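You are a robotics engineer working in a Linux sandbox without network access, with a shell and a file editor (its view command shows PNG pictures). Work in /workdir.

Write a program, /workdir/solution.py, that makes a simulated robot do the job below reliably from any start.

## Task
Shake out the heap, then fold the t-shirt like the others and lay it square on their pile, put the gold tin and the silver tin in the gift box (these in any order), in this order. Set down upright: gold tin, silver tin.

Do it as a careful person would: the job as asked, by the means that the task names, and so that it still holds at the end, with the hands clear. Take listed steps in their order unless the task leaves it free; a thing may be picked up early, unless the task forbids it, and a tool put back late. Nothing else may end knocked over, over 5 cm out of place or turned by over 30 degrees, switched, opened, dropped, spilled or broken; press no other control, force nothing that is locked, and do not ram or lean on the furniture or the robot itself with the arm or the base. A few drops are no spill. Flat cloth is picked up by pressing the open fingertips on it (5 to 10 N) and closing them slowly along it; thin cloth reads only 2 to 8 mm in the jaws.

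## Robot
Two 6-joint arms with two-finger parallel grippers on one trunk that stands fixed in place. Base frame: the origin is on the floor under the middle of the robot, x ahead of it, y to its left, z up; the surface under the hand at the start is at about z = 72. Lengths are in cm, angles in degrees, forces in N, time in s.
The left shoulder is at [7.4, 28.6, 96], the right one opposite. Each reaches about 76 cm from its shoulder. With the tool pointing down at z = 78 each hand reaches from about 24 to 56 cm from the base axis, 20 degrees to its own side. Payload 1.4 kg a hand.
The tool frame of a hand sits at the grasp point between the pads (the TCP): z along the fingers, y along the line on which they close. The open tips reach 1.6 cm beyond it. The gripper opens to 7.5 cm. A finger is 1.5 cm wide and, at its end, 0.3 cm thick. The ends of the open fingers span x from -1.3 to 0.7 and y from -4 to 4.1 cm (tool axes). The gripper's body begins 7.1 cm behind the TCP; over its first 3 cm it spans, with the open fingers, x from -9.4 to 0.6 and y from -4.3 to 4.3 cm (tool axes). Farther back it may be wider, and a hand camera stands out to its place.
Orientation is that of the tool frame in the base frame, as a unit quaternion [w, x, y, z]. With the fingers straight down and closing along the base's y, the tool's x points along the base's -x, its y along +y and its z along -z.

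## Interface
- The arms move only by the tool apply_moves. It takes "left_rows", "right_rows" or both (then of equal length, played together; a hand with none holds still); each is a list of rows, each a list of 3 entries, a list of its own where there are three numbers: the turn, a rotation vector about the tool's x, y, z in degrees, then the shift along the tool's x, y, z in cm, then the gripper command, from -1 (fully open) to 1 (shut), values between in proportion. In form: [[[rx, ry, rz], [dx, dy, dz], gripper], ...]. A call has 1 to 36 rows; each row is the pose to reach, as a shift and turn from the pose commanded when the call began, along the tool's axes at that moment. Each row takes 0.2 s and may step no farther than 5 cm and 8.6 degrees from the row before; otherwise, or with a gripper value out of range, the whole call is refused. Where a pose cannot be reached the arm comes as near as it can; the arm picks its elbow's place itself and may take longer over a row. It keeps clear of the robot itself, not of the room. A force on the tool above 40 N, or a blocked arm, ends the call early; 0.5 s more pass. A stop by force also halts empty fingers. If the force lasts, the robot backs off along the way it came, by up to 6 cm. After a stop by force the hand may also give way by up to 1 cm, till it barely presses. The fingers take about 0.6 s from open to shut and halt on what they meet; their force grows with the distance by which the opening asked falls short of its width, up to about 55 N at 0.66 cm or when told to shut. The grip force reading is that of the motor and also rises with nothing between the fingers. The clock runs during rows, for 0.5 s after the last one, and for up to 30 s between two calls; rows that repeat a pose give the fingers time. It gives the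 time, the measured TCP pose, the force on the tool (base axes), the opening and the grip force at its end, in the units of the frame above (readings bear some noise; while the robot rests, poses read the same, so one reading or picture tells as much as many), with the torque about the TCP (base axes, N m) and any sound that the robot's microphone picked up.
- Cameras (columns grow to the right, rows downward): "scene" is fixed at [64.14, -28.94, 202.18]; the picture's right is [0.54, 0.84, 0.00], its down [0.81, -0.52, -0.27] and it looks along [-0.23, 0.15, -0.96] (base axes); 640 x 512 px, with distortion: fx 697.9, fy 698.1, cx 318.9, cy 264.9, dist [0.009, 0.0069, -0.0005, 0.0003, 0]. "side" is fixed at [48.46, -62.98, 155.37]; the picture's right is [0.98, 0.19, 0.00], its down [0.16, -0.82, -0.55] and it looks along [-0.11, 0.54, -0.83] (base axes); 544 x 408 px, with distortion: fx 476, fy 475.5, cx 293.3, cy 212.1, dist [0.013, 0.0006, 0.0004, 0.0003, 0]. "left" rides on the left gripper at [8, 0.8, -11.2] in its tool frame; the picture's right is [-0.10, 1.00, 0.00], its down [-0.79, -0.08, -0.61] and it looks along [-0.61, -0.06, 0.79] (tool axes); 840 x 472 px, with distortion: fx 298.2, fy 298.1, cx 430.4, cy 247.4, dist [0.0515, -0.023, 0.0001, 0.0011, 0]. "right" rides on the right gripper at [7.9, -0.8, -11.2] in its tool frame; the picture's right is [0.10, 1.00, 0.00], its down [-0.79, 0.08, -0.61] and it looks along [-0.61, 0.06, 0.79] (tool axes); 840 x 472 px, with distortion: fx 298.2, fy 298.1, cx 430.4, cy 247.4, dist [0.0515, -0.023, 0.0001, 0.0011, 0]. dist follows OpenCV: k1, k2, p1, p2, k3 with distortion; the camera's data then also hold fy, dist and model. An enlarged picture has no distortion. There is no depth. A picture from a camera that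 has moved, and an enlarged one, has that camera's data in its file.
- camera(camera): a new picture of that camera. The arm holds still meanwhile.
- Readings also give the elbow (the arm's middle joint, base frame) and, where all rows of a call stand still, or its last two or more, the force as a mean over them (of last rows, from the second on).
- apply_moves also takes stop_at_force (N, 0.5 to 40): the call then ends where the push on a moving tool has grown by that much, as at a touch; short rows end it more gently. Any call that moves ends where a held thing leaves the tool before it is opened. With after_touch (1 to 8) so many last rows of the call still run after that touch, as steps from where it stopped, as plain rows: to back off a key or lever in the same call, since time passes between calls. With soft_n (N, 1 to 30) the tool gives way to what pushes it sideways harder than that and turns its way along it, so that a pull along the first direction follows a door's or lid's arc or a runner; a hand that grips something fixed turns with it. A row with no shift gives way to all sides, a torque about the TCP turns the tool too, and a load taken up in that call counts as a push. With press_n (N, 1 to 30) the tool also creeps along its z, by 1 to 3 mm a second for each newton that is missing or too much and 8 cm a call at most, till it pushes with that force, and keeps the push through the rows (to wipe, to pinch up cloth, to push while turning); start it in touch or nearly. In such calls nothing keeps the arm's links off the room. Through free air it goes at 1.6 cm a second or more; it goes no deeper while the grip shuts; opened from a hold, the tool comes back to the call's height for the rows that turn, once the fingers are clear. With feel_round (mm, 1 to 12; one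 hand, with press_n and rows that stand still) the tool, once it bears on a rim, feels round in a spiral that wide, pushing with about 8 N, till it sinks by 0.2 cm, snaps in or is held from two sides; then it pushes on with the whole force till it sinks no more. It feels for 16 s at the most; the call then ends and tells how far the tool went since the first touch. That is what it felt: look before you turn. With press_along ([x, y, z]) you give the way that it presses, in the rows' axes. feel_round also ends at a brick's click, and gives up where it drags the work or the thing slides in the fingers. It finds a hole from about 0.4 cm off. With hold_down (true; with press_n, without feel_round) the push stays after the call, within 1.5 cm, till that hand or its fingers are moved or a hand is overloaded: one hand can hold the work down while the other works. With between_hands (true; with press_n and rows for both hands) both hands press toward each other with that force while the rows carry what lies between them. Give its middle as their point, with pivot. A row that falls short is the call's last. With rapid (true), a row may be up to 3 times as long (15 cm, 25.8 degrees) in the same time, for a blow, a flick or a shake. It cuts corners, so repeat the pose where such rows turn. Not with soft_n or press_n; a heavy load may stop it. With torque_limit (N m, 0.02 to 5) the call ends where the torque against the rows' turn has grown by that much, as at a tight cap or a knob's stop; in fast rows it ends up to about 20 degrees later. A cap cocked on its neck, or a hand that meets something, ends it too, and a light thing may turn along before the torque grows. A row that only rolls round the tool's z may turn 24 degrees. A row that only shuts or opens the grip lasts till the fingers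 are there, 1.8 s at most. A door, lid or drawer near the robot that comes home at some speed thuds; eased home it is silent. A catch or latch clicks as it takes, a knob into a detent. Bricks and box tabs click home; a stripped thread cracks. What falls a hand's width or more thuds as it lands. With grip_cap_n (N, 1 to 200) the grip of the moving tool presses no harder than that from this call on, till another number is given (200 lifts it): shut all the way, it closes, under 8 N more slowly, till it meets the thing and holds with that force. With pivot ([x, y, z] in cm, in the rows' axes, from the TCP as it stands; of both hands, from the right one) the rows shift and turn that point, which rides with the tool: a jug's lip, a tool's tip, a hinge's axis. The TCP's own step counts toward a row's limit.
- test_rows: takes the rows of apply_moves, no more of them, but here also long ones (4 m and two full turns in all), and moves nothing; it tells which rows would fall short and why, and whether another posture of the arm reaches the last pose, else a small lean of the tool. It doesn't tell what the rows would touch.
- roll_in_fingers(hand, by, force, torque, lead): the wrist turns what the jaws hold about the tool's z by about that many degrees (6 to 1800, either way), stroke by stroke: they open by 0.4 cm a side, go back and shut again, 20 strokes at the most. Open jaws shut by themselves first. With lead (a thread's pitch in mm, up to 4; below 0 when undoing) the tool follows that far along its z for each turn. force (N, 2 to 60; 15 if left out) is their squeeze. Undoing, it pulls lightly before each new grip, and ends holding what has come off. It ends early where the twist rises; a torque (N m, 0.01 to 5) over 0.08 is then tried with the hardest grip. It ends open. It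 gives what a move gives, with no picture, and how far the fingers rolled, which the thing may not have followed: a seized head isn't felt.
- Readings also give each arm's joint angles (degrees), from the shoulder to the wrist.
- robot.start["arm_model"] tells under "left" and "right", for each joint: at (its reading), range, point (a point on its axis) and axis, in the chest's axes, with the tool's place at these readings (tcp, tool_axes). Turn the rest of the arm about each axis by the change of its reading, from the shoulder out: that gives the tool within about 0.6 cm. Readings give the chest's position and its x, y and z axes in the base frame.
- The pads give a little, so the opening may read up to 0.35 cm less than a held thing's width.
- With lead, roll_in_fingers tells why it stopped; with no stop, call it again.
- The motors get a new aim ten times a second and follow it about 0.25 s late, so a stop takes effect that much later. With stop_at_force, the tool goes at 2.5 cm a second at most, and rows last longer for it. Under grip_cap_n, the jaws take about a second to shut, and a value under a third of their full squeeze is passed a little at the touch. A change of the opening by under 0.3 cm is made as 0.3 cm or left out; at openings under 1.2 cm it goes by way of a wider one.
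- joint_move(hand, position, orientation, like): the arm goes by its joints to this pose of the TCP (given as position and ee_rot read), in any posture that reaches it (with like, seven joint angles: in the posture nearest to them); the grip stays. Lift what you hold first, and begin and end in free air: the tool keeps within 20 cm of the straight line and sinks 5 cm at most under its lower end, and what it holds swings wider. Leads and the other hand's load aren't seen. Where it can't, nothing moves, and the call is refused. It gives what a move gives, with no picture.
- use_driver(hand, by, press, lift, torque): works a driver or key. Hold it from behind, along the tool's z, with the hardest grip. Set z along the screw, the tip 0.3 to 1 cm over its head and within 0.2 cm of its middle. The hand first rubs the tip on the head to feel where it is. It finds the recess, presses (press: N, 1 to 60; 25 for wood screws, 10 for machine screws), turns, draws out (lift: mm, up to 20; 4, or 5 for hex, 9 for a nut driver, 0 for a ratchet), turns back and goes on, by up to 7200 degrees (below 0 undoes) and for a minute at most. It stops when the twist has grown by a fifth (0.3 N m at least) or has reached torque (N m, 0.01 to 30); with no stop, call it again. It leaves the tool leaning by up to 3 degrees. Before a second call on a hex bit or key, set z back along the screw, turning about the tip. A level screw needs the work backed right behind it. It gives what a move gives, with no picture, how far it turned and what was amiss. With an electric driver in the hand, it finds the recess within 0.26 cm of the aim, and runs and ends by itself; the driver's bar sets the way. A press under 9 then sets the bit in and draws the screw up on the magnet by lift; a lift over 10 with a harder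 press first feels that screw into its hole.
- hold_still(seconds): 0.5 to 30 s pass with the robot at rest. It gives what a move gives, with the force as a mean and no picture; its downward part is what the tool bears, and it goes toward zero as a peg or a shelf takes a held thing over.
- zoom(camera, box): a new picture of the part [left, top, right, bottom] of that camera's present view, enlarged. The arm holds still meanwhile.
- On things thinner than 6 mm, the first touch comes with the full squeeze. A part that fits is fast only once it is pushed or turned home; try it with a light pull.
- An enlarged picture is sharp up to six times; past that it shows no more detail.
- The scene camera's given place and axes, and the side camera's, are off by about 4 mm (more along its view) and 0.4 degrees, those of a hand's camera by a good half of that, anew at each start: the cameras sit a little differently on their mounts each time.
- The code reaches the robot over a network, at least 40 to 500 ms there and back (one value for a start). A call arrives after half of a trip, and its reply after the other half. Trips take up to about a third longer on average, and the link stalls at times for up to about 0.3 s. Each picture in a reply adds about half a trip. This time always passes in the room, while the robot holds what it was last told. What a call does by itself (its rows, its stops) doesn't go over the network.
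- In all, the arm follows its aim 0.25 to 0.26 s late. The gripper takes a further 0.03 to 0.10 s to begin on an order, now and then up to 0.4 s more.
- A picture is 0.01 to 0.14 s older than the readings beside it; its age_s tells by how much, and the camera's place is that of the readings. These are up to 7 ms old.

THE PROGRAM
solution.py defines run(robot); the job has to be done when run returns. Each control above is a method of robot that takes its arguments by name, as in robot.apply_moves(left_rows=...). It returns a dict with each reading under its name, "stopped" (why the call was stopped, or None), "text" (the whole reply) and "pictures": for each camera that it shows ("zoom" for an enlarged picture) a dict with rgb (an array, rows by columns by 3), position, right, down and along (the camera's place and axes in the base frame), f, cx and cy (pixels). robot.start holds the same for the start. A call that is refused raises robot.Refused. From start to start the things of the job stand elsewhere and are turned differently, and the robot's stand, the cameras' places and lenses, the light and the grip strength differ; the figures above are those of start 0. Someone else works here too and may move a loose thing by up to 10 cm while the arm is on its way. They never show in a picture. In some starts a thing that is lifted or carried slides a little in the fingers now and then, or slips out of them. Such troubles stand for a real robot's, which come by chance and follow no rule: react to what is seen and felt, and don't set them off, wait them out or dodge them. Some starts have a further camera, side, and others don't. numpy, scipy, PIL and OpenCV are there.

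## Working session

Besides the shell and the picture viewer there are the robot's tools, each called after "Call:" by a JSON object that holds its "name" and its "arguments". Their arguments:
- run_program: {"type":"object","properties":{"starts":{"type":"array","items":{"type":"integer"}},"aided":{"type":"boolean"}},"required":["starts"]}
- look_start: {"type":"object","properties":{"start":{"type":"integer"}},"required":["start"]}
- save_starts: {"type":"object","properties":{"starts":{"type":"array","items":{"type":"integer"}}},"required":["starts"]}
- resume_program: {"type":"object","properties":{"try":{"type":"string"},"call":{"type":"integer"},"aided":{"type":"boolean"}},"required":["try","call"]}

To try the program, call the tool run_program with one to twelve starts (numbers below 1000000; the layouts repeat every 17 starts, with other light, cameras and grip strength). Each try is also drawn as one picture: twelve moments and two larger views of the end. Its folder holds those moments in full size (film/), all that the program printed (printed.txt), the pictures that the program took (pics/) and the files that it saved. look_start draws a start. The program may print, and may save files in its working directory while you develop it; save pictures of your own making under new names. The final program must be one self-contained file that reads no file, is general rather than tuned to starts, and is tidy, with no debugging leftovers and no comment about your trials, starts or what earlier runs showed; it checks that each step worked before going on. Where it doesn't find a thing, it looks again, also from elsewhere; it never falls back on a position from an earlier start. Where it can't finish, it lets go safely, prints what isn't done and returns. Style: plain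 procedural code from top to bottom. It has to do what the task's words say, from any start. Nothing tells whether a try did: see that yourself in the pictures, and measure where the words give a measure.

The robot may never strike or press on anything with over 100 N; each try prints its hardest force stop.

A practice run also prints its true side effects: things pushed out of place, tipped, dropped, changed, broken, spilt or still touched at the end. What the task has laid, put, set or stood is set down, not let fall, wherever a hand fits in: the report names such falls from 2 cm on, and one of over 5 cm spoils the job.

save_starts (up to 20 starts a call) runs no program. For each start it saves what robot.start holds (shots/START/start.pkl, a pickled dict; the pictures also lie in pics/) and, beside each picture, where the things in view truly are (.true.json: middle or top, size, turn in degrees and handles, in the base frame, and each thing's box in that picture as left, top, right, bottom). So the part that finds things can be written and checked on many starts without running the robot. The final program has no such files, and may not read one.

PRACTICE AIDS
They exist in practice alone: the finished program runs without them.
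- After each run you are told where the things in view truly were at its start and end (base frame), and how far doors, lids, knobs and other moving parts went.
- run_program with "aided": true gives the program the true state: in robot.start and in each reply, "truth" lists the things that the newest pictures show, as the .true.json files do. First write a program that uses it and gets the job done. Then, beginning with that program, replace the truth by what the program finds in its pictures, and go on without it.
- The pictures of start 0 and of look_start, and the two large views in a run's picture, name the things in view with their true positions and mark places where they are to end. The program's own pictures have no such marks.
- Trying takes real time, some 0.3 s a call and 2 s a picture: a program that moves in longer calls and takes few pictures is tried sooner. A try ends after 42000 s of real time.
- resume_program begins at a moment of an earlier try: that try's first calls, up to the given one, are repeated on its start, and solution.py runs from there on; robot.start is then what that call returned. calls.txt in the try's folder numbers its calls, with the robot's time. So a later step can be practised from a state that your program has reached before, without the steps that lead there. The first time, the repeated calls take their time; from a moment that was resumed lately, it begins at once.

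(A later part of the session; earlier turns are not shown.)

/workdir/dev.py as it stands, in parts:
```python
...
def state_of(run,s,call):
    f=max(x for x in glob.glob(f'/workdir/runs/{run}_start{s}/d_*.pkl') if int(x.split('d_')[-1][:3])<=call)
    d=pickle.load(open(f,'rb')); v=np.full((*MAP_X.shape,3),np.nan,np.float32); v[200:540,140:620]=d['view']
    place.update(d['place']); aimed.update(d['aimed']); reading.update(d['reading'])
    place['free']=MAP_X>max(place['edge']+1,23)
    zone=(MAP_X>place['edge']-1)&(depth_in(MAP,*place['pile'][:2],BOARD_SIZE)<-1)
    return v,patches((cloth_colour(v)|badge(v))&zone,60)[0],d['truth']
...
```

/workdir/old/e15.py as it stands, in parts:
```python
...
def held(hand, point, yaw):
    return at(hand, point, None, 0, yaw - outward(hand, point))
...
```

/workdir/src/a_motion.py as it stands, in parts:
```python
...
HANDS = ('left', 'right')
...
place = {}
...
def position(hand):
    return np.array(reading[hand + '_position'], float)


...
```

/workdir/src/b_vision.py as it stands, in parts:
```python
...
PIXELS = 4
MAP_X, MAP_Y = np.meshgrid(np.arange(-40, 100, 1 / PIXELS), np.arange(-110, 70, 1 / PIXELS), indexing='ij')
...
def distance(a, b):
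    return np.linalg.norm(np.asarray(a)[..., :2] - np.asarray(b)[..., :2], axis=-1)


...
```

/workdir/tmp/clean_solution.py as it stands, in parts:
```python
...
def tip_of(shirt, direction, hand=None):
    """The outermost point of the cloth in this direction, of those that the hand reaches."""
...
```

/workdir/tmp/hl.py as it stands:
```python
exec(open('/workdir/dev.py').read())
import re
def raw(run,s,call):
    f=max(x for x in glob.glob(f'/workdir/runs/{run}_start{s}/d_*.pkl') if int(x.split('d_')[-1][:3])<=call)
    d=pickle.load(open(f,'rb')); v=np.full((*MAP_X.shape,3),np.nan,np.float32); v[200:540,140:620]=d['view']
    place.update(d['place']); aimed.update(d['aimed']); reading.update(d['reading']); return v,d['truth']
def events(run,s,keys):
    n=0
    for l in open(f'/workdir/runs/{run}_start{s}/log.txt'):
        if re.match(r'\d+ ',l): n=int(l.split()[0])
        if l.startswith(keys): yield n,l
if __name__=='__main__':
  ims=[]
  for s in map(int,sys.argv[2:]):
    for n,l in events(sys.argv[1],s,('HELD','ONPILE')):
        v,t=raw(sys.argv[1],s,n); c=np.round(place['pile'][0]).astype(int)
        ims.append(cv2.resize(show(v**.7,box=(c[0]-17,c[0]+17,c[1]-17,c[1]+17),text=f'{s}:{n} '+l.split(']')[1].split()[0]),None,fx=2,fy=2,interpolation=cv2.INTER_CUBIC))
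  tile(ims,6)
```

View /workdir/tmp/m.png

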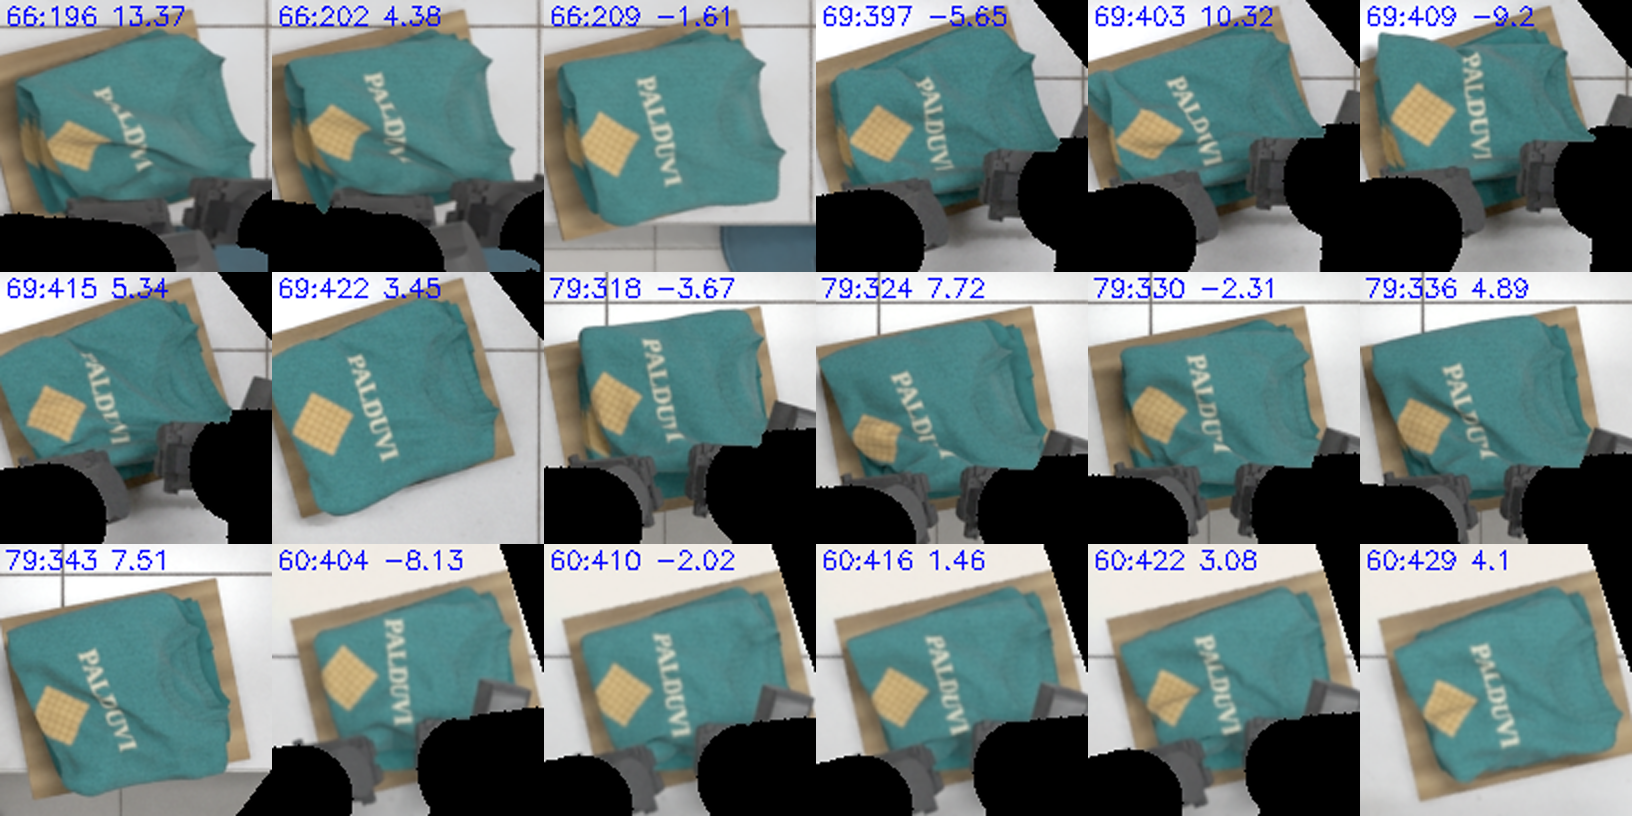

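```bash
cd /workdir && cat > tmp/pol.py <<'E'
__name__='x'; exec(open('/workdir/tmp/hl.py').read())
rows=[]
for d in sorted(glob.glob('runs/05[048]_start*')+glob.glob('runs/04[89]_start*')):
    run,s=d[5:].split('_start')
    ev=list(events(run,s,('LAID','take left','take right','strip','swap','collar')))
    prev=None
    for i,(n,l) in enumerate(ev):
        if l.startswith(('strip','swap')): prev=None
        if l.startswith('LAID') and i+2<len(ev) and ev[i+1][1].startswith('take') and not ev[i+2][1].startswith('take'):
            try: v,sh,t=state_of(run,s,n)
            except Exception: continue
            w=float(l.split()[1]); held=re.findall(r"'(\S+?)'",l); tip=tip_of(sh,0); _,h,wh=ev[i+1][1].split()
            near=min(HANDS,key=lambda h:distance(tip,position(h)))
            good=''.join(k for k,o in (('l',held[1]),('r',held[0])) if o[0]==wh[0] and o[1]!=wh[1])
            x=position('left')[0]; wide=(sh&(abs(MAP_X-(tip[0]-12))<.2)).sum()/PIXELS
            rows.append((w,'%s:%s:%d w%.0f %s tip %s dy%.0f dx%.0f wide%.0f near %s prev %s took %s good %s'%(run,s,n,w,' '.join(held),wh,tip[1]-place['middle'],tip[0]-x,wide,near[0],(prev or '-')[0],h[0],good or '-')))
            prev=h
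for r in sorted(rows): print(r[1])
E
python3 tmp/pol.py
```

```text
058:61:198 w31 H0:9 H1:2 tip S3:14 dy2 dx30 wide37 near l prev - took l good -
058:64:349 w32 H1:19 S3:12 tip H0:11 dy-7 dx22 wide34 near r prev - took r good r
048:10:108 w36 S2:9 S3:6 tip H1:1 dy-1 dx25 wide22 near l prev l took r good -
058:54:76 w37 S3:12 H1:7 tip H0:9 dy-9 dx27 wide27 near r prev r took l good l
048:4:202 w39 H1:15 H0:7 tip S2:11 dy1 dx26 wide27 near l prev l took r good -
050:43:201 w39 S3:2 H0:3 tip S2:9 dy7 dx29 wide41 near l prev r took l good r
054:52:77 w40 H1:3 S2:2 tip H0:0 dy8 dx24 wide22 near l prev l took r good r
048:13:144 w40 S3:10 S2:2 tip H1:10 dy-11 dx30 wide31 near r prev r took r good -
050:37:218 w40 S3:4 H0:3 tip H1:1 dy-23 dx19 wide19 near r prev r took r good l
048:10:78 w40 H1:3 S2:2 tip S3:12 dy-3 dx26 wide41 near l prev l took r good l
050:43:233 w41 S2:9 H1:1 tip S3:9 dy3 dx27 wide46 near l prev r took l good r
058:64:144 w41 S3:8 H0:5 tip S2:3 dy4 dx27 wide42 near l prev r took l good r
050:43:137 w41 S3:2 H0:2 tip S2:10 dy2 dx27 wide42 near l prev l took r good r
058:64:111 w41 S2:8 H1:5 tip S3:5 dy5 dx31 wide43 near l prev r took l good r
054:58:240 w42 S2:11 H1:3 tip S3:1 dy14 dx31 wide42 near l prev r took l good r
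048:13:174 w42 S2:3 H1:14 tip S3:8 dy5 dx20 wide25 near l prev l took r good r
054:53:360 w43 S3:2 H0:3 tip S2:11 dy7 dx29 wide42 near l prev r took l good r
050:44:103 w43 S2:4 S3:3 tip H1:15 dy2 dx25 wide34 near l prev - took l good -
054:53:394 w44 S2:11 H1:2 tip S3:6 dy8 dx28 wide44 near l prev r took l good r
050:43:105 w44 S2:7 S3:3 tip H0:0 dy-12 dx28 wide35 near r prev - took r good -
054:53:343 w44 S3:2 S2:6 tip H0:1 dy5 dx22 wide22 near l prev l took r good -
048:10:94 w44 H1:3 S3:10 tip H0:8 dy-2 dx17 wide32 near r prev r took l good r
054:56:66 w44 H0:12 S3:8 tip H1:13 dy6 dx22 wide26 near l prev - took l good r
050:36:173 w44 S3:18 H0:2 tip S2:3 dy16 dx23 wide43 near l prev - took l good r
050:44:119 w44 H1:12 S3:3 tip S2:1 dy3 dx24 wide20 near l prev l took r good l
048:11:53 w44 S3:3 S2:1 tip H1:8 dy17 dx9 wide0 near l prev - took l good -
050:44:135 w44 H1:12 S2:3 tip S3:3 dy9 dx25 wide23 near l prev r took l good l
054:53:431 w45 H0:3 S3:20 tip S2:1 dy-19 dx23 wide44 near r prev - took r good l
050:39:62 w45 S3:18 H0:10 tip S2:2 dy14 dx16 wide43 near l prev - took l good r
058:54:55 w45 S2:14 H0:2 tip H1:2 dy-9 dx18 wide44 near r prev - took r good l
048:4:187 w45 S2:13 H0:7 tip H1:13 dy-12 dx23 wide28 near r prev r took l good l
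058:79:68 w45 H1:12 S2:2 tip S3:6 dy-5 dx19 wide24 near r prev r took l good l
058:69:56 w46 S2:3 H0:5 tip S2:6 dy19 dx8 wide48 near l prev - took l good -
048:9:60 w46 S3:18 H0:2 tip S2:1 dy15 dx25 wide44 near l prev - took l good r
058:64:219 w47 S3:16 H0:6 tip H1:9 dy-8 dx18 wide20 near r prev r took l good l
058:79:51 w47 H1:12 S3:19 tip S2:0 dy-8 dx18 wide44 near r prev - took r good l
058:61:147 w47 S2:17 H0:1 tip S3:1 dy-0 dx13 wide30 near l prev - took r good r
050:35:183 w47 S2:15 H1:2 tip S3:1 dy17 dx13 wide43 near l prev - took l good r
048:4:70 w47 S3:5 H1:2 tip S2:2 dy-3 dx14 wide44 near r prev - took r good r
058:79:449 w47 S3:17 H0:3 tip S2:1 dy4 dx14 wide38 near l prev - took l good r
048:4:171 w47 S3:18 H1:5 tip H0:4 dy-13 dx21 wide40 near r prev - took r good l
050:43:186 w48 S3:2 H1:12 tip H0:1 dy-1 dx16 wide36 near r prev - took r good l
050:39:85 w48 S3:1 H0:11 tip S2:2 dy-8 dx30 wide25 near r prev l took r good r
058:64:298 w48 H0:13 S2:13 tip H1:13 dy7 dx18 wide27 near l prev l took r good r
054:56:83 w48 H1:10 S3:12 tip S2:3 dy-6 dx11 wide34 near r prev l took r good l
058:61:216 w48 S3:22 H1:2 tip S3:0 dy14 dx17 wide42 near l prev l took l good -
050:40:227 w48 H1:2 S3:2 tip S2:0 dy9 dx21 wide27 near l prev - took l good l
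048:10:146 w48 H1:4 S3:15 tip H0:4 dy10 dx22 wide30 near l prev - took l good r
050:40:176 w48 S3:2 S2:1 tip S3:3 dy24 dx5 wide0 near l prev - took l good l
054:53:326 w48 H0:2 S2:7 tip S3:0 dy4 dx19 wide22 near l prev - took l good l
050:40:192 w48 S3:6 S2:1 tip S3:7 dy26 dx5 wide0 near l prev l took l good l
054:58:225 w48 S2:9 H0:7 tip H1:1 dy-8 dx16 wide29 near r prev - took r good l
048:10:63 w48 H0:12 S2:2 tip H1:1 dy2 dx18 wide32 near l prev - took l good r
054:56:100 w48 H0:14 S2:5 tip S3:3 dy6 dx27 wide32 near l prev r took l good l
058:69:73 w48 S2:8 H0:6 tip S3:0 dy-4 dx22 wide24 near r prev l took r good r
050:43:64 w49 H0:2 S2:5 tip S3:1 dy8 dx23 wide31 near l prev - took l good l
054:58:54 w49 H0:6 S2:4 tip S3:2 dy14 dx20 wide33 near l prev - took l good l
048:7:221 w49 S3:18 H1:6 tip S3:1 dy17 dx13 wide42 near l prev - took l good -
048:11:155 w49 H0:4 S2:7 tip S3:0 dy7 dx16 wide40 near l prev - took l good l
058:64:95 w49 S2:6 H0:6 tip H1:1 dy-4 dx17 wide35 near r prev - took r good l
058:79:466 w49 S2:2 H0:3 tip S3:1 dy-14 dx16 wide36 near r prev l took r good r
048:13:211 w49 S3:3 H1:9 tip S2:1 dy-4 dx16 wide38 near r prev - took r good r
050:4:197 w49 H0:6 S2:1 tip S3:1 dy8 dx27 wide24 near l prev - took l good l
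054:52:62 w50 H0:2 S2:2 tip H1:1 dy3 dx14 wide36 near l prev - took l good r
058:60:108 w50 S2:4 H0:3 tip S3:1 dy-14 dx19 wide32 near r prev - took r good r
058:64:55 w50 H0:8 S2:1 tip S3:6 dy14 dx18 wide36 near l prev - took l good l
050:43:122 w50 S2:7 H0:2 tip S3:2 dy-8 dx22 wide28 near r prev r took l good r
058:72:177 w50 H1:3 S3:4 tip S2:1 dy7 dx25 wide25 near l prev - took l good l
048:8:52 w50 H1:5 S3:2 tip S2:2 dy10 dx27 wide26 near l prev - took l good l
058:64:281 w51 H0:11 S2:15 tip H1:15 dy10 dx19 wide33 near l prev - took l good r
048:11:263 w51 H0:4 S2:3 tip S3:2 dy8 dx23 wide25 near l prev - took l good l
048:13:160 w51 S3:13 H1:13 tip S2:2 dy-8 dx18 wide32 near r prev r took l good r
048:0:55 w51 H1:2 S3:5 tip S2:1 dy6 dx19 wide26 near l prev - took l good l
058:72:52 w51 H1:6 S3:6 tip S2:0 dy2 dx21 wide25 near l prev - took l good l
050:35:53 w51 S2:2 H0:2 tip S3:0 dy-13 dx23 wide32 near r prev - took r good r
058:64:162 w51 S2:5 H0:6 tip H1:12 dy4 dx14 wide38 near l prev l took r good l
058:54:315 w51 H0:3 S2:1 tip S3:1 dy9 dx21 wide27 near l prev - took l good l
058:64:202 w51 S3:12 H1:2 tip H0:5 dy-13 dx11 wide34 near r prev - took r good l
050:37:203 w51 S3:3 H1:4 tip H0:0 dy-6 dx15 wide37 near r prev - took r good l
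048:10:163 w51 H0:3 S2:11 tip H1:3 dy8 dx21 wide25 near l prev l took r good r
050:41:182 w52 S3:2 H1:2 tip S2:1 dy-14 dx21 wide31 near r prev - took r good r
050:35:200 w52 S3:4 H1:2 tip H0:5 dy-5 dx13 wide40 near r prev l took r good l
048:7:238 w52 S3:3 H1:5 tip S2:2 dy-14 dx14 wide32 near r prev l took r good r
048:12:64 w52 H1:1 S3:5 tip S2:1 dy2 dx16 wide28 near l prev - took l good l
058:61:234 w52 S3:3 H1:3 tip S2:2 dy-16 dx14 wide46 near r prev l took r good r
050:37:60 w52 S2:3 H0:3 tip S3:0 dy-12 dx18 wide30 near r prev - took r good r
050:44:224 w52 H1:1 S3:1 tip S2:1 dy9 dx27 wide25 near l prev - took l good l
058:69:189 w52 S3:2 H1:2 tip S2:2 dy-12 dx21 wide32 near r prev - took r good r
058:65:50 w52 H1:3 S3:5 tip S2:2 dy2 dx17 wide24 near l prev - took l good l
058:79:143 w52 H1:3 S3:2 tip S2:2 dy7 dx24 wide25 near l prev - took l good l
048:11:378 w53 H1:3 S3:14 tip H0:1 dy4 dx19 wide30 near l prev - took l good r
054:51:54 w53 H1:4 S3:4 tip S2:0 dy7 dx24 wide25 near l prev - took l good l
050:4:61 w53 H1:3 S3:3 tip S2:1 dy3 dx17 wide26 near l prev - took l good l
058:80:49 w53 H1:7 S3:2 tip S2:1 dy6 dx28 wide24 near l prev - took l good l
048:4:278 w53 H1:4 S2:49 tip S2:4 dy18 dx12 wide18 near l prev l took l good -
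048:4:219 w53 H1:14 S3:58 tip H0:3 dy31 dx29 wide18 near l prev r took l good r
054:53:377 w53 S2:10 H0:3 tip H1:1 dy-7 dx14 wide45 near r prev l took r good l
048:10:236 w53 S2:3 H0:2 tip S3:1 dy-14 dx21 wide33 near r prev - took r good r
048:13:130 w53 S3:12 H1:2 tip S2:1 dy-6 dx16 wide30 near r prev - took r good r
058:64:128 w53 S3:8 H1:6 tip H0:4 dy-3 dx16 wide40 near r prev l took r good l
050:39:217 w53 S3:2 H1:2 tip S2:0 dy-12 dx26 wide25 near r prev - took r good r
050:36:189 w53 S2:3 H0:2 tip S3:0 dy-13 dx18 wide33 near r prev l took r good r
048:8:285 w53 S3:3 H1:2 tip S2:2 dy-14 dx20 wide31 near r prev - took r good r
048:9:77 w53 S2:2 H0:2 tip S3:0 dy-14 dx21 wide31 near r prev l took r good r
048:8:158 w54 S3:3 H1:2 tip S2:3 dy-14 dx16 wide32 near r prev - took r good r
050:43:218 w54 S2:10 H0:3 tip H1:2 dy-6 dx12 wide45 near r prev l took r good l
054:58:255 w54 S3:4 H1:3 tip S2:2 dy-9 dx21 wide32 near r prev l took r good r
048:7:374 w54 S3:2 H1:2 tip S2:0 dy-13 dx21 wide31 near r prev - took r good r
054:53:447 w54 H0:3 S2:2 tip S3:5 dy10 dx21 wide32 near l prev r took l good l
058:60:215 w54 S3:2 H1:1 tip S2:2 dy-13 dx22 wide30 near r prev - took r good r
048:13:305 w54 H0:2 S2:5 tip S3:3 dy7 dx20 wide31 near l prev - took l good l
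050:37:234 w55 S3:4 H1:3 tip S2:2 dy-8 dx13 wide34 near r prev r took l good r
048:4:265 w56 H0:4 H0:58 tip H1:6 dy28 dx29 wide15 near l prev l took l good lr
048:4:307 w56 H1:16 H1:56 tip S3:1 dy26 dx31 wide14 near l prev l took l good -
048:4:251 w58 S3:16 S2:60 tip H0:5 dy19 dx34 wide14 near l prev - took l good -
048:4:346 w68 H1:10 S3:65 tip S3:1 dy25 dx29 wide20 near l prev l took l good -
048:4:333 w68 S2:8 S3:65 tip H1:6 dy41 dx34 wide18 near l prev - took l good -
```

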